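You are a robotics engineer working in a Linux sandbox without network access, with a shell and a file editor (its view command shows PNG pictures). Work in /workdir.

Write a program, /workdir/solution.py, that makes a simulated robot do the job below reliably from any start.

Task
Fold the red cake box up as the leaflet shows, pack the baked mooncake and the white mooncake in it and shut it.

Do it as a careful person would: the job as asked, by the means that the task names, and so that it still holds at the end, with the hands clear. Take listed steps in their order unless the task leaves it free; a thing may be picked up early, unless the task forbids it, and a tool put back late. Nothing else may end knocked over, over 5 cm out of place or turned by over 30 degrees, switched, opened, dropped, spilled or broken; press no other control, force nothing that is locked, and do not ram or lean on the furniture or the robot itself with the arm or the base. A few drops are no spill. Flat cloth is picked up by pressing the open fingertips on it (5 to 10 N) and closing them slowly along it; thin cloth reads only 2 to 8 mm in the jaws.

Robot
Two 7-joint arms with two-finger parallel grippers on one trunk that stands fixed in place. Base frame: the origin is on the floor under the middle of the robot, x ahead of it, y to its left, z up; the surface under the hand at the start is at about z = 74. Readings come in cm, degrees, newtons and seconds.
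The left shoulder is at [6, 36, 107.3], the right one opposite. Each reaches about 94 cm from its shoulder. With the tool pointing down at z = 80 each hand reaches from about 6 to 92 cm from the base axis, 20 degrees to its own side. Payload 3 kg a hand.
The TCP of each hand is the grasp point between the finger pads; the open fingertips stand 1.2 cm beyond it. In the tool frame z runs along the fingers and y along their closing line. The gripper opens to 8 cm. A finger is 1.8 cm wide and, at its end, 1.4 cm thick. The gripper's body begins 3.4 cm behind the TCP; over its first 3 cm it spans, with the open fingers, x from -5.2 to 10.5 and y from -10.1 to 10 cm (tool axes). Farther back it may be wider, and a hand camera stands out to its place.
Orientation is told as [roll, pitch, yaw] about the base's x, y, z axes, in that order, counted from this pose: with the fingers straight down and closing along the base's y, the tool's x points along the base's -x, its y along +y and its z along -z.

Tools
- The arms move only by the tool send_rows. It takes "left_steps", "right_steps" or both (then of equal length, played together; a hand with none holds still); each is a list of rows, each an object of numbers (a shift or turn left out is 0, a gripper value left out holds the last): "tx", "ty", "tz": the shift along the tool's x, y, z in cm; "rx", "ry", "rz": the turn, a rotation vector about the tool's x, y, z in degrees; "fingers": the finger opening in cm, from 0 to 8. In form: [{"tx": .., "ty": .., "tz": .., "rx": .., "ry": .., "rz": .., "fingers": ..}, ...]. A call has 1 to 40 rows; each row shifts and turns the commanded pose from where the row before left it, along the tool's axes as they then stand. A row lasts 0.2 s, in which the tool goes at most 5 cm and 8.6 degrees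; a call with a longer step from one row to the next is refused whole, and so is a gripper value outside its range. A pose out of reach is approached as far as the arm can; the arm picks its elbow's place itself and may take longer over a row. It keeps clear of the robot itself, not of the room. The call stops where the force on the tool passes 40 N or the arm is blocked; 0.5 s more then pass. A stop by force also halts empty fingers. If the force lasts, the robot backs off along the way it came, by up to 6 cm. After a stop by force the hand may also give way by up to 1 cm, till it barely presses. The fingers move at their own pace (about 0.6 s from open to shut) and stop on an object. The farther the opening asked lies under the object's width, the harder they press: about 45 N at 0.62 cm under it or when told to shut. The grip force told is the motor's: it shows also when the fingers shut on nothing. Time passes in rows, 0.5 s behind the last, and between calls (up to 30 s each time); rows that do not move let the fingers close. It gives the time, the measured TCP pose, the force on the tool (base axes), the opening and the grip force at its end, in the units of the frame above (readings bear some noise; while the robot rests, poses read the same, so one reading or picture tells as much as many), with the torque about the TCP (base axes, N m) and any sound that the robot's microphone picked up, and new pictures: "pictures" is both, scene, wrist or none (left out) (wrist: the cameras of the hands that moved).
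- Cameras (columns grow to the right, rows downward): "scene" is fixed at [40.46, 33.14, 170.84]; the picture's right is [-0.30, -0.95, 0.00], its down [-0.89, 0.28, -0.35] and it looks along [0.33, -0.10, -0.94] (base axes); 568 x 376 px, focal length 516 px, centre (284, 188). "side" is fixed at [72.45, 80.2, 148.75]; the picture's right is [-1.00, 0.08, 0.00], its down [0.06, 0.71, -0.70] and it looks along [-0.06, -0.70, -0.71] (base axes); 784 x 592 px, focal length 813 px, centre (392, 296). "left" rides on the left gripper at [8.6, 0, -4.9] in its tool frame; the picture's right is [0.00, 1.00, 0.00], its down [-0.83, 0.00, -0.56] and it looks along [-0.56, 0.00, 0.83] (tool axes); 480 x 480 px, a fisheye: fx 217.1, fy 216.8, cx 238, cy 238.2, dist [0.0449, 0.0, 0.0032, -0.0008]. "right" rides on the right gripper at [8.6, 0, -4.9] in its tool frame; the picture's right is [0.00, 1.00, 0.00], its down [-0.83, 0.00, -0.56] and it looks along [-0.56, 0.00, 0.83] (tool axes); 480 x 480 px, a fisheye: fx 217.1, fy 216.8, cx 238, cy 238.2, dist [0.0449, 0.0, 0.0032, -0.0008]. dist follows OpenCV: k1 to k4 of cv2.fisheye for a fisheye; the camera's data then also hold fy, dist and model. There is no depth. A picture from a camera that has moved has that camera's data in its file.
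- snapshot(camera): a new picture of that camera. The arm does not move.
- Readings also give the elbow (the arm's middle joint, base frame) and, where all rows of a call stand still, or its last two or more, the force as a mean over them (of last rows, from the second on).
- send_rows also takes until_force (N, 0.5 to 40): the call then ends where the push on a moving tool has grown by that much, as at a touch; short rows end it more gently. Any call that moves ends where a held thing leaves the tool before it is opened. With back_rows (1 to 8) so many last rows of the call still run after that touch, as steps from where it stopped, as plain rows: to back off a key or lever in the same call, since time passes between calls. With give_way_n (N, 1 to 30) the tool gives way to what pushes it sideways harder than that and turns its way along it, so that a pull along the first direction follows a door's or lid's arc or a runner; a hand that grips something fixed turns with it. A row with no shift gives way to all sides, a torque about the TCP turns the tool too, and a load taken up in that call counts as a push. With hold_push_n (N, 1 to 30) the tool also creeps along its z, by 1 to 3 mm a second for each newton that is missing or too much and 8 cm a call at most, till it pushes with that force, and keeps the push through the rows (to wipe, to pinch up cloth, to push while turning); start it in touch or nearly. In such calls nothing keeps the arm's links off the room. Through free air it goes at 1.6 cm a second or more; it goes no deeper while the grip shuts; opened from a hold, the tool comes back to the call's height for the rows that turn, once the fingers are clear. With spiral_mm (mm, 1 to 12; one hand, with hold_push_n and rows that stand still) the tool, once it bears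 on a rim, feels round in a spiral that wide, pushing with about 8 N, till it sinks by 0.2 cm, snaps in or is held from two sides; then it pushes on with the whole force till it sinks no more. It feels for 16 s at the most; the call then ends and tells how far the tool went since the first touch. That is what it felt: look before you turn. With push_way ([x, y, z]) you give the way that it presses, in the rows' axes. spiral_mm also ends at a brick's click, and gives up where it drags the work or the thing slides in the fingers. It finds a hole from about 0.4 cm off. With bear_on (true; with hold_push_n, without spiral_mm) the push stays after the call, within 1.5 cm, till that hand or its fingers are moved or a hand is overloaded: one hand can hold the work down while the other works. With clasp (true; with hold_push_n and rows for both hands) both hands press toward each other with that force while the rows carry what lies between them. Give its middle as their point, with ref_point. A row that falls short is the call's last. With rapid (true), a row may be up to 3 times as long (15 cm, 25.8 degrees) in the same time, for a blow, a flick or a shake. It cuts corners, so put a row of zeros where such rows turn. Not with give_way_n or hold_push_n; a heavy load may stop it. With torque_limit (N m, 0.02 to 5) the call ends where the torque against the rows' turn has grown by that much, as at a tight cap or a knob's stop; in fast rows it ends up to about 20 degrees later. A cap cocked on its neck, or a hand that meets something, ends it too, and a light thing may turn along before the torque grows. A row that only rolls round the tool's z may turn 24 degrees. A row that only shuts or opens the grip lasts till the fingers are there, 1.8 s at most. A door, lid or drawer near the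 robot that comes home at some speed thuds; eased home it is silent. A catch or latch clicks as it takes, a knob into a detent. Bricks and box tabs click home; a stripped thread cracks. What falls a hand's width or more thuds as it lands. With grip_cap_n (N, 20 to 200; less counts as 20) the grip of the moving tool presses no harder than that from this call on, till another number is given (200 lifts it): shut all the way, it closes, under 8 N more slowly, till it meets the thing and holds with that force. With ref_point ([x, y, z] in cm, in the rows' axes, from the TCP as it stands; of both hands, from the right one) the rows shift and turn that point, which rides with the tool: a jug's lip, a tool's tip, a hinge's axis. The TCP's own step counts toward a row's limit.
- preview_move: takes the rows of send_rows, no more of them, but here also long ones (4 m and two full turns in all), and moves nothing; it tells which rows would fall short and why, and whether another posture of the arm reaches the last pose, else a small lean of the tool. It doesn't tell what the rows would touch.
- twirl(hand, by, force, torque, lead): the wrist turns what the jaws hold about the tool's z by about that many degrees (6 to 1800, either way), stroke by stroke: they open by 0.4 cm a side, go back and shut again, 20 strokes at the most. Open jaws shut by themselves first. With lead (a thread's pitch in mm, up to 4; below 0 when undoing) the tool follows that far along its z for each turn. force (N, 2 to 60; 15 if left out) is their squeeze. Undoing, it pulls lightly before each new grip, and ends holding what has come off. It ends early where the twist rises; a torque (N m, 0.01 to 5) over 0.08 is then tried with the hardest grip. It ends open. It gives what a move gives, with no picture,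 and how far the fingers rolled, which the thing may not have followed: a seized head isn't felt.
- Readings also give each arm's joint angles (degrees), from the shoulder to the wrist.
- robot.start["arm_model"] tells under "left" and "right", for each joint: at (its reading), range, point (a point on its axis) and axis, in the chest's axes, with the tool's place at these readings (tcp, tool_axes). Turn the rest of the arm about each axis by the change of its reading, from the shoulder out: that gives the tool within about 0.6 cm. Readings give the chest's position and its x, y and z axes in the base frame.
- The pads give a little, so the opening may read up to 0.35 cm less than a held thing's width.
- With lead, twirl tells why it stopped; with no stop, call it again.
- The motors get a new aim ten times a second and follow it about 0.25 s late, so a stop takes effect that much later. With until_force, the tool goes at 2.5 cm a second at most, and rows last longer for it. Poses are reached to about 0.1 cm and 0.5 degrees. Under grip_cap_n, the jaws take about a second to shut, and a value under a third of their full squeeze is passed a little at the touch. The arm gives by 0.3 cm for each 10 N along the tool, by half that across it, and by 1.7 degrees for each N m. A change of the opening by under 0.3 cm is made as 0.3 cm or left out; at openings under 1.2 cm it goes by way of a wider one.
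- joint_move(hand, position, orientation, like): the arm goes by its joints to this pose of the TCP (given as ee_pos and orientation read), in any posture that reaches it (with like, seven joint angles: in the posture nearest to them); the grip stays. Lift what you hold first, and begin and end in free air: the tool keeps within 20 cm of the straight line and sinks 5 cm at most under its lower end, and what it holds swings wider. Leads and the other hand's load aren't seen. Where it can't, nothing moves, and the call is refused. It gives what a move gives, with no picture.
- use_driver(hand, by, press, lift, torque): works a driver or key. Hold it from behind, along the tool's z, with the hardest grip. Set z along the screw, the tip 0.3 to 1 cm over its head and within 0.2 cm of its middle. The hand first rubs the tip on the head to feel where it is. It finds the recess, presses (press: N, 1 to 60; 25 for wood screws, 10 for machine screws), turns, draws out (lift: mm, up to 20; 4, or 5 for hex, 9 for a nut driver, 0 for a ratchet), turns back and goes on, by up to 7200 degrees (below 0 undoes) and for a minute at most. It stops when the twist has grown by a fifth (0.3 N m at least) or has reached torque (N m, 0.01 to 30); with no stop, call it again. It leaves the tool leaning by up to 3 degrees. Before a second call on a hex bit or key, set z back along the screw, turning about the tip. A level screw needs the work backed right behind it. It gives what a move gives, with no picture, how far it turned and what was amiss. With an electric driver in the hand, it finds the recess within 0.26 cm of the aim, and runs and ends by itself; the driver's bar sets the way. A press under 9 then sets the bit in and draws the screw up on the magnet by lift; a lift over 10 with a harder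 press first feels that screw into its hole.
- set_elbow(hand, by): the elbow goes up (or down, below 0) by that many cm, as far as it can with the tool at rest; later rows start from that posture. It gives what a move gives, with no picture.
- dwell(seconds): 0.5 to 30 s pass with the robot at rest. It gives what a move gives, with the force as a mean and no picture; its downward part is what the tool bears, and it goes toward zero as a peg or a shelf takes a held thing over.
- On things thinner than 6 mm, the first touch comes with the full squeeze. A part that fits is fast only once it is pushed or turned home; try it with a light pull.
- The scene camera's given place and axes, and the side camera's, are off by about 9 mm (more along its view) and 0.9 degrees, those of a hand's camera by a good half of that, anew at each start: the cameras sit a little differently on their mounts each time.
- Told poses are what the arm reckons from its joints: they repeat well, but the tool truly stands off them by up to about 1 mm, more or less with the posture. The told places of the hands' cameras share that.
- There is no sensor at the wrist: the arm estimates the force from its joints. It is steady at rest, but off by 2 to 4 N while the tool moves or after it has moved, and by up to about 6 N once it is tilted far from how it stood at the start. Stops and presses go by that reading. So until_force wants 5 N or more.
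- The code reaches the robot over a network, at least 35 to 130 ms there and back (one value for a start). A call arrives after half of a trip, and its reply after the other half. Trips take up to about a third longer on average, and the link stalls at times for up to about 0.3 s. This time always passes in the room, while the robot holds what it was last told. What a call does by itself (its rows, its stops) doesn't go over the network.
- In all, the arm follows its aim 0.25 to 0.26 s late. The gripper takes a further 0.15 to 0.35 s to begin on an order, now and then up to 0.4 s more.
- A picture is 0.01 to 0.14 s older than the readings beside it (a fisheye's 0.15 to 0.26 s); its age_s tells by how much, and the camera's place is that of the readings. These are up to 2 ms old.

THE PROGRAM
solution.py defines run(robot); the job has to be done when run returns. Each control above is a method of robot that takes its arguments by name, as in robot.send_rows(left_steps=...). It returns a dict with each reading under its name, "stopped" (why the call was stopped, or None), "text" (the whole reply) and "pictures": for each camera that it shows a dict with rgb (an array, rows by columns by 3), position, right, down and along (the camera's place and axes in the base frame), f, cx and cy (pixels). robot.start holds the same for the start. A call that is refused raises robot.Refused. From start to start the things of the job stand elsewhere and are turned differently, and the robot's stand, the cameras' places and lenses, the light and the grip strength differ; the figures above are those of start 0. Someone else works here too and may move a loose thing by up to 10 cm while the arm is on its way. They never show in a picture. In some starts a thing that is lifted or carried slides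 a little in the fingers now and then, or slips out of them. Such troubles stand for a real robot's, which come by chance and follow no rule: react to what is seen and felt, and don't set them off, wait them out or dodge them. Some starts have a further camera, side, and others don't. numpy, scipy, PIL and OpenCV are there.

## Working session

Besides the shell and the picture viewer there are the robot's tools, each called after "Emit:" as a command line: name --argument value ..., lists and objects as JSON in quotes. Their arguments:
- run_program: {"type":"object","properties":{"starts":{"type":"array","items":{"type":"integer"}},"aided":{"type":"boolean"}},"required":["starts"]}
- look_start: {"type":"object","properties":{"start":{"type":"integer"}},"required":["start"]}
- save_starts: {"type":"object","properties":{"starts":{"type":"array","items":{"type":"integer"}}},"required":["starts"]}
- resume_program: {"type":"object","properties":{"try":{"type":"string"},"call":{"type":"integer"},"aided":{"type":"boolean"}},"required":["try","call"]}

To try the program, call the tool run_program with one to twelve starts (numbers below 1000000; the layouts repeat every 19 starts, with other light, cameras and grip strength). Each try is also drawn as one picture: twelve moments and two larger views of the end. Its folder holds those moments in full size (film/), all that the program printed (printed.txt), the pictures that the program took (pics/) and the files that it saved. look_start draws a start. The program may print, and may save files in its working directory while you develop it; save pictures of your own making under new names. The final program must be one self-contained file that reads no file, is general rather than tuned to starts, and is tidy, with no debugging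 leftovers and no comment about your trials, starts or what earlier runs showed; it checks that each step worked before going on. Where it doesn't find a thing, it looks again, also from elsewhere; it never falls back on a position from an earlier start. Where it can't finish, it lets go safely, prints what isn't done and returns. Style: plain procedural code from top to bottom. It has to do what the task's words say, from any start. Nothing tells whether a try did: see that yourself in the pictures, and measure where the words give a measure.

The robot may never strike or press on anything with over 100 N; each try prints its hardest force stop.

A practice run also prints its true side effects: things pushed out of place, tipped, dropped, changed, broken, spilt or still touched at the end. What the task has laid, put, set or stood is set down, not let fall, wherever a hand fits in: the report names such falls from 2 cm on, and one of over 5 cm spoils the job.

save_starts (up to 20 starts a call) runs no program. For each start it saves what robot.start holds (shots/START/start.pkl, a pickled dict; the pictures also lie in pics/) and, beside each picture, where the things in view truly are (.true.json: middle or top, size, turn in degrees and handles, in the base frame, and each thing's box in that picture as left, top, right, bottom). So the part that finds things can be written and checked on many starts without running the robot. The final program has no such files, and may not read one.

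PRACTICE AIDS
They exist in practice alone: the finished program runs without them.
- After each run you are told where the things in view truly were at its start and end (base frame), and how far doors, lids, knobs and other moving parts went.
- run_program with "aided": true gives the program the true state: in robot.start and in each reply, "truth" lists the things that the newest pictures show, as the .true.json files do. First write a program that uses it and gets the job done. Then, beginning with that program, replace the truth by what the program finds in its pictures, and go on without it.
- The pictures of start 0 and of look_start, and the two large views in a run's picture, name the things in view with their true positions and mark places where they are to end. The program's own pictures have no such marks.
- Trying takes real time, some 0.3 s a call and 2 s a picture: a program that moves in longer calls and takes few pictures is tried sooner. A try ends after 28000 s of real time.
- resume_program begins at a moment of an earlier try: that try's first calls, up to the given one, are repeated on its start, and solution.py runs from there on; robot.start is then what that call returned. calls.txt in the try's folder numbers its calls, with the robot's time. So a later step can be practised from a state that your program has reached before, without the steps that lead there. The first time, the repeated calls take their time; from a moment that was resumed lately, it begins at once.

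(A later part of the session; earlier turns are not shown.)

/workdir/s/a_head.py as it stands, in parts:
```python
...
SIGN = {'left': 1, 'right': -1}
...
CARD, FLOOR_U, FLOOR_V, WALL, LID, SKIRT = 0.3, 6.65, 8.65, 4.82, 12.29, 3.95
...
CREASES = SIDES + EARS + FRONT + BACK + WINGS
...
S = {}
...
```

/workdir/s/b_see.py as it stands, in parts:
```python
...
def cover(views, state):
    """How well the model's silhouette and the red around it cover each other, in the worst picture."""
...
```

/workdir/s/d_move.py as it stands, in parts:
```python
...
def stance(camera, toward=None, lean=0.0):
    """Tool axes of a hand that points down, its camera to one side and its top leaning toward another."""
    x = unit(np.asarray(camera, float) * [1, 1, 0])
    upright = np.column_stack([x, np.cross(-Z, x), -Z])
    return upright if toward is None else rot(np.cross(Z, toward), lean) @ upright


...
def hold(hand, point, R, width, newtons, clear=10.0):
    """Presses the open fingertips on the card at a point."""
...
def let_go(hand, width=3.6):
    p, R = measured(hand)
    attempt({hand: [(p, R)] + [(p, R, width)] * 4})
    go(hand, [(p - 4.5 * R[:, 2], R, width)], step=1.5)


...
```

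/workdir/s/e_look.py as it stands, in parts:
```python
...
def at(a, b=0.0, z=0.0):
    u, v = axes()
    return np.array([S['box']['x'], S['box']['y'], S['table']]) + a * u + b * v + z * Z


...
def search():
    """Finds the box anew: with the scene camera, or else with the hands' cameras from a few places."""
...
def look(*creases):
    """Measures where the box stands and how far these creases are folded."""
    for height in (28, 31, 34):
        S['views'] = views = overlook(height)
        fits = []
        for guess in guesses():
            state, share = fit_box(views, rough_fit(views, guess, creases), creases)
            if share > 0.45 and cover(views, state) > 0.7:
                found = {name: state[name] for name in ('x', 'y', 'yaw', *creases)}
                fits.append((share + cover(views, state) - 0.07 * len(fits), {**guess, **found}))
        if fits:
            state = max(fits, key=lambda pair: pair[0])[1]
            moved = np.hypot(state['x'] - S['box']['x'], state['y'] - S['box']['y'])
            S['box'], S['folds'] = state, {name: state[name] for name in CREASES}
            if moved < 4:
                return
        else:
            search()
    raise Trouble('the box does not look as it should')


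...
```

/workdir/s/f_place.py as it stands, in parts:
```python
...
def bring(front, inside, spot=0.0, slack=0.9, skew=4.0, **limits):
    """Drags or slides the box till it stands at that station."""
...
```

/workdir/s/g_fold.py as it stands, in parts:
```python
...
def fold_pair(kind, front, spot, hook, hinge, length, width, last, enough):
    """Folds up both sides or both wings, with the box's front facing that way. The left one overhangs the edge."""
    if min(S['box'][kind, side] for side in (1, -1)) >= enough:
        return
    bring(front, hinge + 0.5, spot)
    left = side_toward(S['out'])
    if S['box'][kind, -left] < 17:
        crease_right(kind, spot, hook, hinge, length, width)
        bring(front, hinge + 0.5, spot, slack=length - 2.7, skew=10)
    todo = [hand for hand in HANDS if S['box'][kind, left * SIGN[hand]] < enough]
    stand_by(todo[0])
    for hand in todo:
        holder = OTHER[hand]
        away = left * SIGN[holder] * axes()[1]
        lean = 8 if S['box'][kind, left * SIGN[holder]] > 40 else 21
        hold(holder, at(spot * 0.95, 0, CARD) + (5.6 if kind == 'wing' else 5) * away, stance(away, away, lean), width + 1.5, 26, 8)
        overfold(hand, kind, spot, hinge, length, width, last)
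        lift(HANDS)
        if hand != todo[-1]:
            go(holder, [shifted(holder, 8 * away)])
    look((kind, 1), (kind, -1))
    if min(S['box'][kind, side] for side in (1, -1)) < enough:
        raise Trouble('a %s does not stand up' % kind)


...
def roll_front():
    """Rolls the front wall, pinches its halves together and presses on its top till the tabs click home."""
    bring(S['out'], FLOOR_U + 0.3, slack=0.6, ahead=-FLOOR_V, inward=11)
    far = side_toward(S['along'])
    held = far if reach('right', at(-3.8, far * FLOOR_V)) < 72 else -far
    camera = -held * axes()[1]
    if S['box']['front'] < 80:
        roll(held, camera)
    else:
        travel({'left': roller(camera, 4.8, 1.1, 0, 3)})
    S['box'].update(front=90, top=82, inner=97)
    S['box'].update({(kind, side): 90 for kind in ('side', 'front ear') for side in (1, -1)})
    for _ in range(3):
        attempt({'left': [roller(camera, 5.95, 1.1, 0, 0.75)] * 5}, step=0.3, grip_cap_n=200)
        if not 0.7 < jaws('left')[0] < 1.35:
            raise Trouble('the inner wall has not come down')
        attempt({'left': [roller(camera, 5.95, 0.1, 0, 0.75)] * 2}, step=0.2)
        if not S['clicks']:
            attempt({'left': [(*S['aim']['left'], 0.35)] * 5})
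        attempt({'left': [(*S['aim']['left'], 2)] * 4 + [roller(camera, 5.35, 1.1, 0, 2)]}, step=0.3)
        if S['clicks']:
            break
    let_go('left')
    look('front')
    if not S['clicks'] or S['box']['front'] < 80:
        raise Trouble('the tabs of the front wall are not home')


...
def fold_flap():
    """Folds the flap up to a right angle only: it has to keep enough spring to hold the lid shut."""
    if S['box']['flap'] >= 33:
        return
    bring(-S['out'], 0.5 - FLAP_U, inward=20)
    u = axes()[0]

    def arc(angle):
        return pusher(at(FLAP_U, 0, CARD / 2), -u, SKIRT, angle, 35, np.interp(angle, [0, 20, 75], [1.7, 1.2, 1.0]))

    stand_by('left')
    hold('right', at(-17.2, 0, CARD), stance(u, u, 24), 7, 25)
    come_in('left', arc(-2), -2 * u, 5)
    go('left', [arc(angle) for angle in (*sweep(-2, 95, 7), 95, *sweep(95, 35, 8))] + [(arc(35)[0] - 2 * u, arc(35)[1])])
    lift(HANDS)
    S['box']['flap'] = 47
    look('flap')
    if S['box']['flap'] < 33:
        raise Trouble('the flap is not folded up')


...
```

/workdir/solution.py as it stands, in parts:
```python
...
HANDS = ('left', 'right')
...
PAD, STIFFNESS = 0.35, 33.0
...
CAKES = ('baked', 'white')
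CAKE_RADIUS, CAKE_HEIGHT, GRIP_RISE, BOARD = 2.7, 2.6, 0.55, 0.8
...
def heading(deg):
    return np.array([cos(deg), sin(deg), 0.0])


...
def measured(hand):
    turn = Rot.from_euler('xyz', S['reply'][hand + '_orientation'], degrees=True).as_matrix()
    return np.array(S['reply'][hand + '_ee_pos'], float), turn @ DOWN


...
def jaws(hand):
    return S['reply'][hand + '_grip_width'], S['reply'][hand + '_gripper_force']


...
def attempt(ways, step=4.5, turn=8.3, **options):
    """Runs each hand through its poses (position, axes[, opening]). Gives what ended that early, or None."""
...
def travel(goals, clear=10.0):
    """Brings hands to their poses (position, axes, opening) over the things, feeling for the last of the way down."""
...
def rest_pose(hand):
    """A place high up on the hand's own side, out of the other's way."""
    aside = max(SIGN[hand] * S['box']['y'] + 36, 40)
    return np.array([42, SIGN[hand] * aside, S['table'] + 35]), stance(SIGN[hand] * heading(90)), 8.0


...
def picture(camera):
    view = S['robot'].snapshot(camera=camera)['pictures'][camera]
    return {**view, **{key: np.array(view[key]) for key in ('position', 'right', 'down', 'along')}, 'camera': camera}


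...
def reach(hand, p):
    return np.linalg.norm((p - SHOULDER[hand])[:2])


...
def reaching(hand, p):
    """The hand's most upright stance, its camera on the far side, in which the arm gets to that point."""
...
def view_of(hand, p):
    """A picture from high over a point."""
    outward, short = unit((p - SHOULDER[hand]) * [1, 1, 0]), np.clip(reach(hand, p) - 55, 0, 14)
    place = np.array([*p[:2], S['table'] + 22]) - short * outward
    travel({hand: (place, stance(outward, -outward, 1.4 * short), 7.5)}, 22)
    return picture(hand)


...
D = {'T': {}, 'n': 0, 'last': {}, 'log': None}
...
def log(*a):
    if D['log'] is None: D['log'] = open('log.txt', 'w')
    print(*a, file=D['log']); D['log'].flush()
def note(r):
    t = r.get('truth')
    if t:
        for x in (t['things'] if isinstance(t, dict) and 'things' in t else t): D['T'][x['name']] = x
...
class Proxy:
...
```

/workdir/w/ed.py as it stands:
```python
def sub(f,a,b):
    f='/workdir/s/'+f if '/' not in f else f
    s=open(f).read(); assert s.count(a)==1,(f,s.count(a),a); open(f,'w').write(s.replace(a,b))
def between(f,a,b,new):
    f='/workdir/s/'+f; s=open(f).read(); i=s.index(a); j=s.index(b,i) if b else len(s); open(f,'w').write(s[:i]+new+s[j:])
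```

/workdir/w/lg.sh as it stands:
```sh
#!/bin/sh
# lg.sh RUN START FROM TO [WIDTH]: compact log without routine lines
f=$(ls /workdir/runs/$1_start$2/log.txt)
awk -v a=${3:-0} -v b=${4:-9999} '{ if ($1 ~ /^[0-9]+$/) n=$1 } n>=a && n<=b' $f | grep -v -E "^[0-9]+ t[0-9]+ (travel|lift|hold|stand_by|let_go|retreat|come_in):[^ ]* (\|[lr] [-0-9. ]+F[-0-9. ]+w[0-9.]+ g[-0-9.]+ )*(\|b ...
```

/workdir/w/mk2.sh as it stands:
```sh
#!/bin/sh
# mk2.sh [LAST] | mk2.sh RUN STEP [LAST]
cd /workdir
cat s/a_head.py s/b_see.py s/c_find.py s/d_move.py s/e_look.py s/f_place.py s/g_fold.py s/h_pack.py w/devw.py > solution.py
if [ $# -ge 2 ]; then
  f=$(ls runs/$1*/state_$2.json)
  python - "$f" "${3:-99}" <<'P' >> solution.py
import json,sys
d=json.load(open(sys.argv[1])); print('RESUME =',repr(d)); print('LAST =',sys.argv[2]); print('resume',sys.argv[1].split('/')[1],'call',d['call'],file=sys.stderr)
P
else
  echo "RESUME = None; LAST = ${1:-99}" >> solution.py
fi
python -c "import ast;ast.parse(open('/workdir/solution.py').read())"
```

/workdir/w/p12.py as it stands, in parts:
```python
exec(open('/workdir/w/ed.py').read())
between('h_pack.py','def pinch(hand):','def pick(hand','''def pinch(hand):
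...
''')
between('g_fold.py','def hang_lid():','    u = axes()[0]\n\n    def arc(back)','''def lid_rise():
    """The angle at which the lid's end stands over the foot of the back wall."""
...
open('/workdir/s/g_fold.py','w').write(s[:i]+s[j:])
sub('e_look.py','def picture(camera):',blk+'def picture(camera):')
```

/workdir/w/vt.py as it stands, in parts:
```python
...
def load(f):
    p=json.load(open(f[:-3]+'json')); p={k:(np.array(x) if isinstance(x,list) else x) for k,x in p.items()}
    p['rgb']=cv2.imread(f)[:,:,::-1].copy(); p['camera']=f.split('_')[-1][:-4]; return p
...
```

View /workdir/w/v.png

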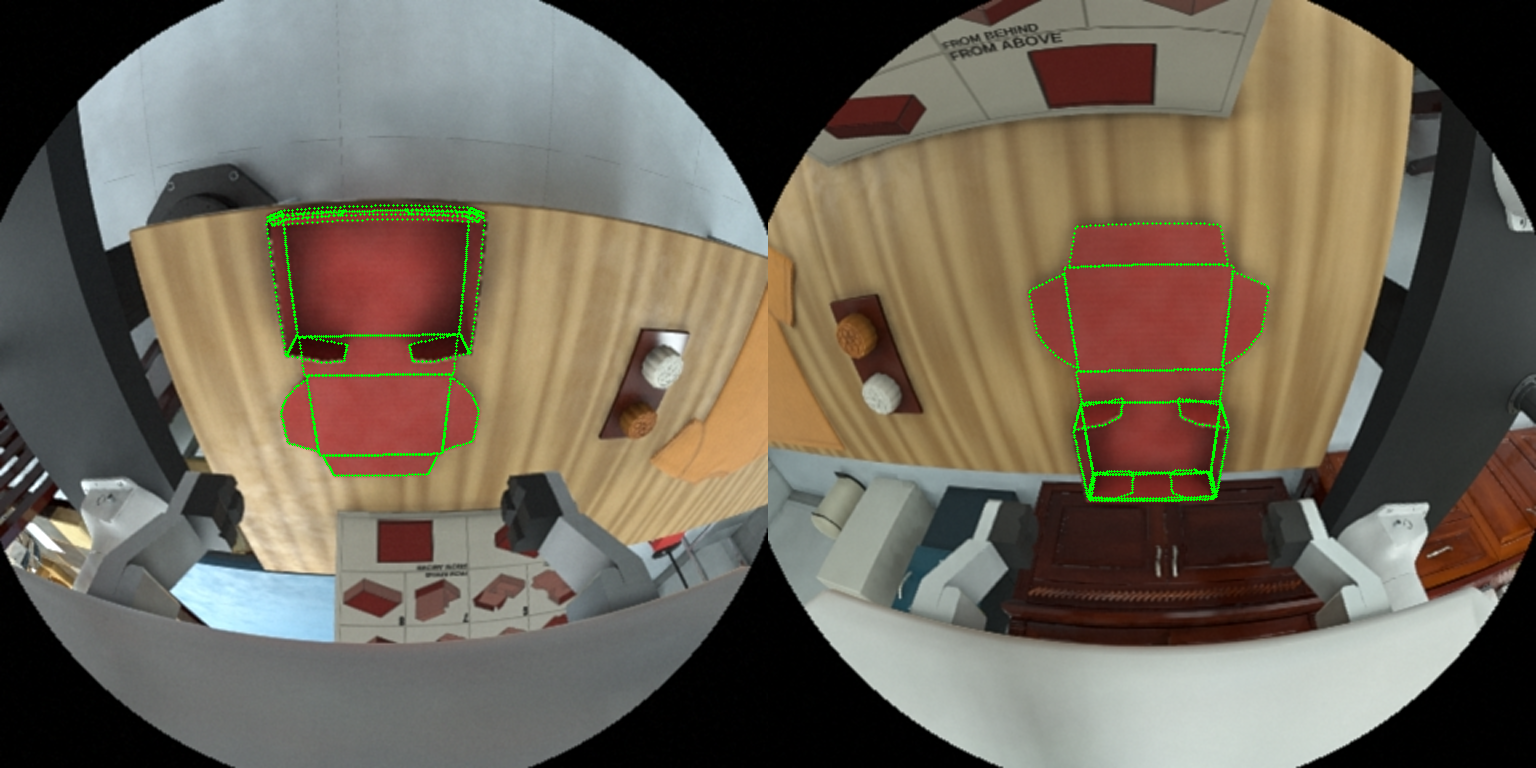

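```bash
cd /workdir; python - <<'E'
exec(open('/workdir/w/ed.py').read())
sub('e_look.py', """                found = {name: state[name] for name in ('x', 'y', 'yaw', *creases)}
                fits.append((share + cover(views, state) - 0.07 * len(fits), {**guess, **found}))
""", """                state = {**guess, **{name: state[name] for name in ('x', 'y', 'yaw', *creases)}}
                fits.append((share + cover(views, state) - 0.07 * len(fits), state))
""")
sub('g_fold.py', """    let_go('left')
    look('front')
""", """    let_go('left')
    if S['clicks']:
        S['folds'] = {name: S['box'][name] for name in CREASES}
    look('front')
""")
sub('g_fold.py', """    if S['box']['flap'] >= 33:
        return
    bring(-S['out'], 0.5""", """    bring(-S['out'], 0.5""")
E
sh w/lg.sh 054 3 218 275 250 | grep -v straighten; echo; sh w/lg.sh 054 16 88 97 250;  echo; sh w/lg.sh 054 11 343 375 220 | grep -v straighten
```

```text
  == look cpu 2.6 err 0.09 -0.13 yaw 0.1 at 40.0 10.4 -138 wing-1=1 wing+1=29 | true bw=2 fw=90 iw=98 lbe=74 lfe=90 ls=89 rbe=73 rfe=90 rlw=26 rs=91 wt=81 | share 0.93
224 t530 hold:539 |r -18.07 5.31 1.75 F 6 -1 14 w4.00 g0.9 |box 40.0 10.5 y-138 t2 l=0 
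226 t531 hold:543 |r -18.06 5.38 1.73 F 10 -1 23 w4.00 g0.0 |box 40.0 10.6 y-138 t2  
230 t545 overfold:880 |l -18.88 -10.34 3.13 F -1 -2 -0 w2.50 g0.1 |r -18.14 5.00 2.21 F 4 2 5 w4.03 g2.0 |box 40.8 10.0 y-138 t9 llw=38 stopped in row 21 (left hand): the force on the tool changed by as much as was asked; the commanded pose now lies 
     joints ('left', [52, 27, -42, 148, 120, 40, -147], [47.9, 30.3, 77.1]) ('right', [39, 62, 6, 69, 20, 51, -103], [57.6, 18.4, 76.2])
  !! TROUBLE stopped in row 21 (left hand): the force on the tool changed by as much as was asked; the commanded pose now lies on the row's line, as far along as the tool got
232 t550 retreat:567 |l -18.95 -17.70 14.62 F -2 -0 -0 w2.50 g0.0 |r -18.14 5.17 2.00 F 1 -0 -1 w4.00 g0.0 |box 40.8 9.9 y-137 t0 bw=1 llw=25 
  == look cpu 1.3 err 0.06 -0.10 yaw -0.4 at 40.9 9.8 -137 wing+1=29 wing-1=27 | true fw=90 iw=98 lbe=74 lfe=90 llw=25 ls=89 rbe=73 rfe=90 rlw=26 rs=91 wt=81 | share 0.88
249 t587 grip_side:773 |r 0.04 8.92 3.33 F 1 1 0 w3.58 g0.1  
250 t589 grip_side:774 |r 0.03 8.79 3.33 F 1 1 0 w0.29 g35.0 |box 40.9 9.8 y-137 t1 l=-1 rs=89 
251 t590 grip_side:777 |r -0.08 8.66 3.40 F 1 -0 0 w0.29 g34.9 |box 40.8 9.8 y-137 t0 rs=90 
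252 t592 slide:790 |r -0.09 8.59 3.38 F 2 1 1 w0.29 g35.0 |box 39.9 10.2 y-135 t0  
  == look cpu 1.2 err 0.13 -0.06 yaw -0.3 at 40.0 10.1 -135  | true fw=90 iw=98 lbe=74 lfe=90 llw=25 ls=89 rbe=73 rfe=90 rlw=26 rs=90 wt=81 | share 0.94
263 t613 hold:539 |r -18.05 5.54 1.72 F 5 -2 13 w3.97 g0.0 |box 40.0 10.3 y-135 t2 l=0 
264 t614 hold:543 |r -18.02 5.61 1.71 F 9 -2 19 w3.97 g0.0 |box 40.0 10.4 y-135 t2  
266 t617 travel:503 |l -18.79 -14.16 10.02 F -1 -0 0 w2.46 g0.0 |r -17.99 5.53 1.72 F 7 -2 22 w3.97 g0.1 |box 40.1 10.4 y-135 t2  
268 t622 come_in:833 |l -18.89 -12.67 1.79 F -2 -1 0 w2.46 g0.1 |r -18.00 5.54 1.72 F 7 -2 22 w3.97 g0.0 llw=28 
269 t626 overfold:880 |l -18.63 -10.12 3.07 F -3 -1 -1 w2.46 g0.6 |r -18.16 5.00 2.27 F 1 1 3 w4.00 g0.1 |box 40.6 10.0 y-136 t11 llw=37 stopped in row 17 (left hand): the force on the tool changed by as much as was asked; the commanded pose now lies
     joints ('left', [2, 20, 5, 146, 124, 24, -161], [47.0, 30.2, 77.1]) ('right', [28, 65, 23, 68, -1, 51, -95], [57.1, 19.0, 76.3])
  !! TROUBLE stopped in row 17 (left hand): the force on the tool changed by as much as was asked; the commanded pose now lies on the row's line, as far along as the tool got
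271 t630 retreat:567 |l -18.99 -17.51 14.57 F -1 1 -2 w2.46 g0.0 |r -18.26 5.19 2.01 F 0 -1 -1 w3.97 g0.0 |box 40.5 9.9 y-135 t0 l=-1 llw=27 

93 t213 travel:503 |l -9.18 14.20 8.92 F 0 -1 -1 w0.00 g16.9  right hand out of reach, row 22 (row 22: the arm would meet the other arm; short by 1.5 cm and 4.0 degrees)
     joints ('left', [25, 43, -14, 91, 27, 58, -137], [69.6, 17.2, 82.9]) ('right', [59, -4, -8, 127, -5, 36, -167], [43.0, 9.0, 109.1])
94 t214 travel:503 |l -9.16 14.23 8.91 F 0 -1 -1 w0.00 g16.9  right hand out of reach, row 2 (row 2: the arm would meet the other arm; short by 0.7 cm and 2.0 degrees)
     joints ('left', [25, 43, -14, 91, 27, 58, -137], [69.6, 17.2, 82.9]) ('right', [59, -4, -8, 127, -5, 36, -167], [43.0, 9.0, 109.1])
95 t215 travel:503 |l -9.17 14.22 8.91 F 0 -1 -1 w0.00 g16.6  right hand out of reach, row 2 (row 2: the arm would meet the other arm; short by 0.7 cm and 2.0 degrees)
     joints ('left', [25, 43, -14, 91, 27, 58, -137], [69.6, 17.2, 82.9]) ('right', [59, -4, -8, 127, -5, 36, -167], [43.0, 9.0, 109.1])
  !! TROUBLE a hand fell short

349 t792 pick:1168<pack |r 8.67 31.24 3.11 F -2 -0 -1 w7.50 g0.0  
350 t796 pinch:1139 |r 8.67 31.24 3.09 F -1 -0 -1 w5.28 g1.4  
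351 t798 pinch:1143 |r 8.67 31.24 3.09 F -1 -0 -1 w7.57 g0.0  
352 t802 pinch:1139 |r 8.64 31.29 3.03 F -1 2 -2 w4.91 g14.4  
353 t803 carry:1180 |r 8.61 31.26 9.54 F -1 -1 -2 w5.24 g0.0  
  !! TROUBLE the white mooncake has slipped out of the jaws
  == look cpu 2.0 err -0.01 0.16 yaw -0.0 at 52.7 5.3 -90 back=27 lid=13 flap=48 | true bw=34 fw=89 iw=96 lbe=87 lf=44 lfe=90 llw=91 ls=90 rbe=87 rfe=90 rlw=90 rs=91 wt=83 | share 0.78
375 t841 pick:1168<pack |r 8.50 31.19 2.96 F 2 1 -2 w7.50 g0.1  
```

```bash
cd /workdir; awk '/^--- (229|230|269)$/{p=1;print;next} /^--- /{p=0} p' runs/054_start3/texts.txt | grep -v -E "^(chest|right_|right j)" | cut -c1-250; sh w/lg.sh 054 3 276 320 220 | grep -E "overfold|hold:|come_in|==" ; awk '/^--- (29[0-9])$/{p=1;printf "%s ",$0;next} /^--- /{p=0} p' runs/054_start3/texts.txt | grep -E "left_joint|left joints" | cut -c1-150
```

```text
--- 229
clock: 540.6
left_ee_pos: [45.68, 32.57, 73.05]
left_orientation: [0.0, -35.1, -47.9]
left_wrist_force: [0.0, 2.8, -1.1]
left_wrist_torque: [-0.36, 0.12, 0.29]
left_grip_width: 2.5
left_gripper_force: 0.0
left_joint angles: [47.6, 35.1, -40.7, 148.4, 124.8, 48.6, -153.0]
left_elbow: [25.71, 22.4, 129.5]
left joints allow a turn about the tool's z of: [100.0, -290.0]
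--- 230
clock: 545.4
left_ee_pos: [47.91, 30.32, 77.13]
left_orientation: [0.4, -34.5, -47.9]
left_wrist_force: [-0.3, 2.2, -0.3]
left_wrist_torque: [-0.34, 0.07, 0.14]
left_grip_width: 2.5
left_gripper_force: 0.1
left_joint angles: [51.6, 27.2, -42.1, 147.7, 120.0, 40.1, -146.6]
left_elbow: [22.69, 23.81, 132.6]
left joints allow a turn about the tool's z of: [100.0, -280.0]
stopped in row 21 (left hand): the force on the tool changed by as much as was asked; the commanded pose now lies on the row's line, as far along as the tool got
--- 269
clock: 626.1
left_ee_pos: [46.97, 30.22, 77.07]
left_orientation: [-0.1, -34.4, -45.3]
left_wrist_force: [1.4, 2.8, -0.8]
left_wrist_torque: [-0.42, 0.19, 0.14]
left_grip_width: 2.46
left_gripper_force: 0.6
left_joint angles: [2.3, 20.1, 4.6, 146.0, 124.4, 23.7, -161.0]
left_elbow: [24.59, 34.59, 134.11]
left joints allow a turn about the tool's z of: [50.0, -340.0]
stopped in row 17 (left hand): the force on the tool changed by as much as was asked; the commanded pose now lies on the row's line, as far along as the tool got
  == look cpu 1.0 err 0.13 -0.15 yaw 0.0 at 40.6 9.8 -135 wing+1=29 wing-1=29 | true fw=90 iw=98 lbe=74 lfe=90 llw=27 ls=89 rbe=73 rfe=90 rlw=26 rs=90 wt=81 | share 0.95
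287 t663 hold:539 |r -18.02 5.38 1.73 F 6 -1 14 w4.00 g0.1 |box 40.6 10.0 y-135 t2 l=0 
292 t672 come_in:833 |l -18.78 -12.77 1.81 F -0 -1 -1 w2.50 g0.3 |r -18.02 5.31 1.71 F 8 -1 23 w4.00 g0.0 llw=29 
293 t677 overfold:880 |l -18.86 -8.03 2.82 F -2 -4 0 w2.50 g0.1 |r -18.07 5.34 1.71 F 7 -1 22 w4.00 g0.3 llw=130 
294 t680 overfold:882 |l -18.79 -6.36 2.06 F 0 -10 11 w2.50 g0.1 |r -18.05 5.32 1.72 F 5 0 22 w4.00 g0.1 |box 40.8 10.0 y-135 t2 llw=172 
295 t684 overfold:886 |l -18.74 -10.72 2.93 F -1 0 -1 w2.50 g0.0 |r -18.05 5.32 1.72 F 4 -0 22 w4.00 g0.5 llw=92 
301 t693 hold:539 |l -18.03 -4.68 1.61 F 2 -4 21 w4.00 g0.6 |r -17.97 13.36 7.46 F 1 -0 -1 w3.97 g0.0 |box 40.5 9.9 y-135 t2  
306 t705 overfold:880 |l -17.97 -4.74 1.60 F 2 -5 24 w4.00 g0.0 |r -18.94 8.26 3.06 F 2 3 1 w2.50 g0.0 rlw=123 
307 t709 overfold:882 |l -17.97 -4.74 1.60 F 2 -5 24 w4.00 g0.1 |r -19.08 6.41 2.04 F 2 4 4 w2.50 g0.0 rlw=171 
308 t710 overfold:885 |l -17.97 -4.74 1.60 F 2 -5 23 w4.00 g0.2 |r -19.07 6.40 2.01 F 1 4 6 w2.50 g0.1 rlw=172 
309 t711 overfold:885 |l -17.97 -4.74 1.60 F 2 -5 23 w4.00 g0.2 |r -19.07 6.40 2.00 F 3 4 10 w2.50 g0.1  
310 t714 overfold:886 |l -17.97 -4.74 1.60 F 2 -4 24 w4.00 g0.1 |r -18.99 10.77 3.21 F 1 -0 -2 w2.50 g0.1 rlw=96 
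  == look cpu 2.9 err 0.12 -0.07 yaw -0.1 at 40.7 9.8 -135 wing+1=108 wing-1=97 | true fw=90 iw=98 lbe=74 lfe=90 llw=92 ls=89 rbe=73 rfe=90 rlw=96 rs=90 wt=81 | share 0.76
left_joint angles: [8.2, 2.8, 2.6, 160.4, 58.8, 9.0, -92.0]
left joints allow a turn about the tool's z of: [120.0, -210.0]
left_joint angles: [2.3, 20.1, -1.1, 150.4, 124.1, 29.0, -165.5]
left joints allow a turn about the tool's z of: [40.0, -350.0]
left_joint angles: [3.4, 20.9, -0.2, 148.8, 125.1, 28.0, -164.6]
left joints allow a turn about the tool's z of: [50.0, -350.0]
left_joint angles: [4.3, 22.0, 4.2, 143.3, 125.6, 23.1, -160.0]
left joints allow a turn about the tool's z of: [50.0, -340.0]
left_joint angles: [5.7, 24.6, 4.4, 140.2, 127.1, 22.0, -160.0]
left joints allow a turn about the tool's z of: [50.0, -340.0]
left_joint angles: [3.3, 19.9, 2.4, 147.0, 124.6, 25.3, -161.4]
left joints allow a turn about the tool's z of: [50.0, -340.0]
left_joint angles: [3.2, 17.4, 2.9, 148.0, 122.5, 24.4, -158.8]
left joints allow a turn about the tool's z of: [50.0, -340.0]
left_joint angles: [3.0, 5.9, 4.9, 153.1, 110.5, 21.1, -143.6]
left joints allow a turn about the tool's z of: [60.0, -260.0]
left_joint angles: [3.0, 5.9, 4.9, 153.0, 110.6, 21.2, -143.8]
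left_joint angles: [24.5, 13.9, -8.1, 149.1, 29.5, 11.4, -56.7]
left joints allow a turn about the tool's z of: [220.0, -200.0]
```

```bash
cd /workdir; python - <<'E'
exec(open('/workdir/w/ed.py').read())
sub('g_fold.py', """        lean = 8 if S['box'][kind, left * SIGN[holder]] > 40 else 21
        hold(holder, at(spot * 0.95, 0, CARD) + (5.6 if kind == 'wing' else 5) * away, stance(away, away, lean), width + 1.5, 26, 8)
""", """        cramped = S['box'][kind, left * SIGN[holder]] > 40
        lean, offset = (8, 5.6 if kind == 'wing' else 5) if cramped else (21, hinge - 3.9)
        hold(holder, at(spot * 0.95, 0, CARD) + offset * away, stance(away, away, lean), width + 1.5, 26, 8)
""")
E
for d in runs/05[234]_start*; do echo -n "$(basename $d): "; grep -E "^[0-9]+ t[0-9]+ (pinch|carry)" $d/log.txt | python -c "
import sys,re
o=[];last=None
for l in sys.stdin:
    k=l.split()[2][:5]; m=re.search(r'w([0-9.]+) g([-0-9.]+)',l)
    if not m: continue
    if k=='pinch' and float(m[1])>7: o.append('^'); continue
    if k=='carry' and last=='carry': continue
    o.append(('P' if k=='pinch' else 'c')+m[1]+'/'+m[2]); last=k
print(' '.join(o))"; done | grep P
```

```text
053_start1: P5.34/0.3 ^ P5.26/2.5 c5.26/2.4 P5.30/0.1 ^ P4.91/16.1 c4.91/16.1
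053_start15: P5.31/0.5 ^ P5.23/3.2 c5.23/2.6 P5.31/1.3 ^ P5.27/2.6 c5.27/2.6
053_start9: P5.33/1.3 ^ P5.06/16.2 c4.99/15.4 P5.01/13.9 c4.99/13.8
054_start0: P5.18/5.6 c5.18/4.9 P5.29/1.1 ^ P5.26/2.1 c5.26/2.3
054_start10: P5.29/1.7 ^ P5.24/2.1 c5.24/2.1 P5.29/2.5 c5.29/2.1
054_start11: P5.20/3.3 c5.20/3.9 P5.28/1.4 ^ P4.91/14.4 c5.24/0.0 P5.30/0.0 ^ P5.11/3.4 c5.10/3.2
054_start12: P5.18/4.1 c5.18/4.7 P5.14/4.4 c5.14/4.1
054_start16: P5.33/1.2 ^ P5.28/1.5 ^ P5.04/18.5 c4.94/16.0 P5.25/0.0 ^ P5.23/1.2 ^ P5.20/1.9 ^ P5.17/1.7 ^ P5.15/2.2 c5.15/1.7
054_start3: P5.31/0.5 ^ P5.12/5.1 c5.12/5.4 P5.18/4.9 c5.18/4.8
054_start4: P5.30/2.4 c5.30/1.7 P5.16/5.8 c5.16/5.8
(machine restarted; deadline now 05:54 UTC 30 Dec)
run 047 (13,0,7,2): start 7 FULL SUCCESS. 13: tuck failed + retry bent flap back; 0: baked slipped out over box (7cm fall), fell short; 2: white cake out of reach for left
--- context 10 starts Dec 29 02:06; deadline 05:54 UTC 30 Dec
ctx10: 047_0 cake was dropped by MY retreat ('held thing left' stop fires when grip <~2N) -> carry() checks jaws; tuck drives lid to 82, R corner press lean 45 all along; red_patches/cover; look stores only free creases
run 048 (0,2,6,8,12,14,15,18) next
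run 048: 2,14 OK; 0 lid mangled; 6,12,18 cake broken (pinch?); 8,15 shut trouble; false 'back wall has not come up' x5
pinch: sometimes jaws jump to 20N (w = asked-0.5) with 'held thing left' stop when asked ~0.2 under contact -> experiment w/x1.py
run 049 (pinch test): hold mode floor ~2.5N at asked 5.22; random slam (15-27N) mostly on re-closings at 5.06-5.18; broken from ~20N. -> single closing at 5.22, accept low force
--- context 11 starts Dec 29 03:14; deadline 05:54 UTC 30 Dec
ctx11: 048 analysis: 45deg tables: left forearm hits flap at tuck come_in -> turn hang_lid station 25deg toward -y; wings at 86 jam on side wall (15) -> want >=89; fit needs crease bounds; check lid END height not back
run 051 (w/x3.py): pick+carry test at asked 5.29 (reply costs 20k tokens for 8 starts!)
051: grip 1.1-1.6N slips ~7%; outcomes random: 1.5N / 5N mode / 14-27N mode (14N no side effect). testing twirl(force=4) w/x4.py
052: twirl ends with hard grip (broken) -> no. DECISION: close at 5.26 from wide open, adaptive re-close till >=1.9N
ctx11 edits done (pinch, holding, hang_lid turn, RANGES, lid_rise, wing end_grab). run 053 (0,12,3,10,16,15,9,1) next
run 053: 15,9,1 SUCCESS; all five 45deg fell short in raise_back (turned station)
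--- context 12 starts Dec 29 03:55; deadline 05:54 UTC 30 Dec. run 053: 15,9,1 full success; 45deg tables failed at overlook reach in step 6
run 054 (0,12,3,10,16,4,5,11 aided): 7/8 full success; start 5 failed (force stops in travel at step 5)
```

```bash
cd /workdir; cat w/x3.py; for d in runs/051_start*; do echo -n "$(basename $d): "; head -c 700 $d/printed.txt | tr '\n' '|' | cut -c1-330; echo; done
```

```text
def run(robot):
    note(robot.start); robot=Proxy(robot)
    S.update(robot=robot, reply=robot.start, table=74.0, mounts={}, cakes={}, packed={}, clicks=0)
    S.update(out=heading(90), along=heading(0), edge=np.inf, folds={name: 0.0 for name in CREASES})
    S['aim'] = {hand: measured(hand) for hand in HANDS}
    S['box'] = {'x': 55.0, 'y': 0.0, 'yaw': 0.0, **S['folds']}
    rng=np.random.default_rng(int(abs(D['T']['red cake box']['centre'][0])*10))
    def s(hand): return '%.2f/%.1f'%jaws(hand)
    def col(hand,cake):
        p = measured(hand)[0]; return looks_like(cake, colours(picture(hand), grid(p, 1.2, 0.2), p[2] - S['table'])).mean()
    for n,cake in enumerate(CAKES):
        place=np.array(D['T'][cake+' mooncake']['centre']); hand=min(HANDS,key=lambda h: reach(h,place))
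        travel({h: rest_pose(h) for h in HANDS}, 35)
        R,lean=reaching(hand,place+GRIP_RISE*Z); p=place+GRIP_RISE*Z-PAD*R[:,2]
        travel({hand:(p-6*R[:,2],R,7.6)},7)
        log('XX',cake,hand,lean,'empty colour %.2f'%col(hand,cake))
        for rep in range(4):
            place=np.array(D['T'][cake+' mooncake']['centre'])+rng.normal(0,0.15,3)*[1,1,0]; p=place+GRIP_RISE*Z-PAD*R[:,2]
            attempt({hand:[(p-4*R[:,2],R,7.6),(p,R)]},step=1.5); n0=D['n']
            try: pinch(hand)
            except Trouble: break
            o='calls %d %s'%(D['n']-n0,s(hand)); inward=unit((SHOULDER[hand]-p)*[1,1,0])
            for way,step in (([(p+1.9*Z,R)],1.2),([(p+1.9*Z+10*inward,rot(Z,15)@R),(p+1.9*Z,R)],2.5)):
                f=attempt({hand:way},step,turn=5); o+=' %s%s'%(s(hand),' F:'+f[-22:] if f else '')
            c=col(hand,cake); t=D['T'][cake+' mooncake']
            o+=' col %.2f off %s tilt %s'%(c,np.array(t['centre'])-place-1.9*Z,t['tilt'])
            log('XX  ',o)
            if t['centre'][2]-place[2]<1: attempt({hand:[(*S['aim'][hand],7.6)]*5}); break
            attempt({hand:[(p+0.05*Z,R)]},step=0.6); attempt({hand:[(*S['aim'][hand],7.6)]*6}); picture(hand)
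        attempt({hand:[(p-6*R[:,2]+3*Z,R)]})
051_start0: 
051_start12: 
051_start13: 
051_start15: 
051_start18: 

051_start6: 
```

```bash
cd /workdir; for d in runs/051_start*; do echo -n "$(basename $d): "; grep -E "^[0-9]+ t[0-9]+ pinch|^XX [bw]" $d/log.txt | python -c "
import sys,re
o=[]
for l in sys.stdin:
    if l.startswith('XX'): o.append('['+' '.join(l.split()[1:4])+']'); continue
    m=re.search(r'w([0-9.]+) g([-0-9.]+)',l)
    if m and float(m[1])<7: o.append(m[1]+'/'+m[2])
print(' '.join(o))"; done
```

```text
051_start0: [baked left 14] 5.26/0.0 5.26/0.1 5.08/5.6 5.26/0.0 5.26/0.1 5.18/1.6 [white left 0] 5.26/0.1 5.26/0.0 5.18/1.2 5.29/0.2 5.29/0.0 5.11/0.1 5.08/2.0 5.26/0.0 5.26/0.1 5.15/0.0 4.93/6.2 5.33/0.1 5.22/0.0 5.11/0.1 5.11/3.1
051_start12: [baked left 0] 5.18/4.2 5.18/4.9 5.28/0.0 5.21/1.6 5.32/0.1 5.25/1.0 5.08/4.5 [white left 0] 5.28/1.1 5.25/1.5 5.28/1.1 5.14/4.6 5.28/1.2 5.28/1.1 5.25/1.9
051_start13: [baked right 18] 5.16/4.9 5.31/1.6 5.31/0.2 5.25/2.3 5.34/0.0 5.25/0.2 5.19/1.5 [white right 0] 5.34/2.1
051_start15: [baked right 44] 5.31/0.4 5.25/1.8 5.27/1.0 5.14/5.4 5.33/0.1 5.25/0.9 5.23/2.2 5.31/0.0 5.25/1.2 [white right 20] 5.29/2.2 5.19/5.9 5.31/0.9 5.27/2.4 5.31/1.6
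051_start18: [baked right 30] 5.30/0.2 5.23/1.1 5.15/1.6 5.26/0.3 5.26/0.1 5.11/0.0 5.03/0.6 4.88/4.6 5.26/0.0 5.26/0.0 5.15/0.1 5.07/0.0 4.91/2.8 5.34/0.1 5.23/0.3 5.15/0.0 5.03/0.4 4.84/6.0 [white right 40] 5.30/0.5 5.26/1.0 5.15/5.1 5.15/4.2 5.26/1.4 5.30/0.9 5.26/2.2
051_start3: 
051_start6: [baked right 22] 5.32/1.5 5.20/5.2 5.32/1.3 5.20/5.3 [white right 40] 5.32/1.6
051_start9: [baked right 26] 5.01/13.7 5.02/13.8 5.02/14.6 5.01/13.5
```

```bash
cd /workdir; python - <<'E'
import json,glob,pickle
for s in range(19):
    for f in glob.glob(f'/workdir/shots/{s}/pics/*scene*.true.json'):
        t=json.load(open(f)); t=t['things'] if isinstance(t,dict) and 'things' in t else t
        print(s,[x.get('size') for x in t if 'mooncake' in x['name']],end='; ')
E
cat > w/x5.py <<'E'

def run(robot):
    note(robot.start); robot=Proxy(robot)
    S.update(robot=robot, reply=robot.start, table=74.0, mounts={}, cakes={}, packed={}, clicks=0)
    S.update(out=heading(90), along=heading(0), edge=np.inf, folds={name: 0.0 for name in CREASES})
    S['aim'] = {hand: measured(hand) for hand in HANDS}
    S['box'] = {'x': 55.0, 'y': 0.0, 'yaw': 0.0, **S['folds']}
    def s(hand): return '%.2f/%.1f'%jaws(hand)
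    travel({h: rest_pose(h) for h in HANDS}, 35); picture('scene')
    for n,cake in enumerate(CAKES):
      try:
        place=np.array(D['T'][cake+' mooncake']['centre']); hand=min(HANDS,key=lambda h: reach(h,place)-0.7*SIGN[h])
        travel({h: rest_pose(h) for h in HANDS}, 35); view_of(hand,place)
        R,lean=reaching(hand,place+GRIP_RISE*Z); p=place+GRIP_RISE*Z-PAD*R[:,2]
        travel({hand:(p-6*R[:,2],R,7.6)},7)
        o=[]
        for k in range(3):
            attempt({hand:[(*S['aim'][hand],5.33)]*6}); o.append(s(hand)); attempt({hand:[(*S['aim'][hand],7.6)]*4})
        log('XX',cake,hand,lean,'air 5.33',*o)
        attempt({hand:[(p-4*R[:,2],R,7.6),(p,R)]},step=1.5); slams=0
        for asked in (5.42,5.39,5.36,5.33,5.30,5.27):
            o=[]
            for k in range(6):
                attempt({hand:[(p,R,asked)]*7}); o.append(s(hand)); slams+=jaws(hand)[1]>9
                attempt({hand:[(p,R,7.6 if n==0 else 6.0)]*6})
                if slams: break
            log('XX  ',asked,*o)
            if slams: break
        attempt({hand:[(p-6*R[:,2]+3*Z,R,7.6)]})
      except Trouble: pass
E
sh w/mk2.sh; cat w/x5.py >> solution.py
```

```text
0 [[5.4, 5.4, 2.6], [5.4, 5.4, 2.6]]; 1 [[5.4, 5.4, 2.6], [5.4, 5.4, 2.6]]; 2 [[5.4, 5.4, 2.6], [5.4, 5.4, 2.6]]; 3 [[5.4, 5.4, 2.6], [5.4, 5.4, 2.6]]; 4 [[5.4, 5.4, 2.6], [5.4, 5.4, 2.6]]; 5 [[5.4, 5.4, 2.6], [5.4, 5.4, 2.6]]; 6 [[5.4, 5.4, 2.6], [5.4, 5.4, 2.6]]; 7 [[5.4, 5.4, 2.6], [5.4, 5.4, 2.6]]; 8 [[5.4, 5.4, 2.6], [5.4, 5.4, 2.6]]; 9 [[5.4, 5.4, 2.6], [5.4, 5.4, 2.6]]; 10 [[5.4, 5.4, 2.6], [5.4, 5.4, 2.6]]; 11 [[5.4, 5.4, 2.6], [5.4, 5.4, 2.6]]; 12 [[5.4, 5.4, 2.6], [5.4, 5.4, 2.6]]; 13 [[5.4, 5.4, 2.6], [5.4, 5.4, 2.6]]; 14 [[5.4, 5.4, 2.6], [5.4, 5.4, 2.6]]; 15 [[5.4, 5.4, 2.6], [5.4, 5.4, 2.6]]; 16 [[5.4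, 5.4, 2.6], [5.4, 5.4, 2.6]]; 17 [[5.4, 5.4, 2.6], [5.4, 5.4, 2.6]]; 18 [[5.4, 5.4, 2.6], [5.4, 5.4, 2.6]]; 
```

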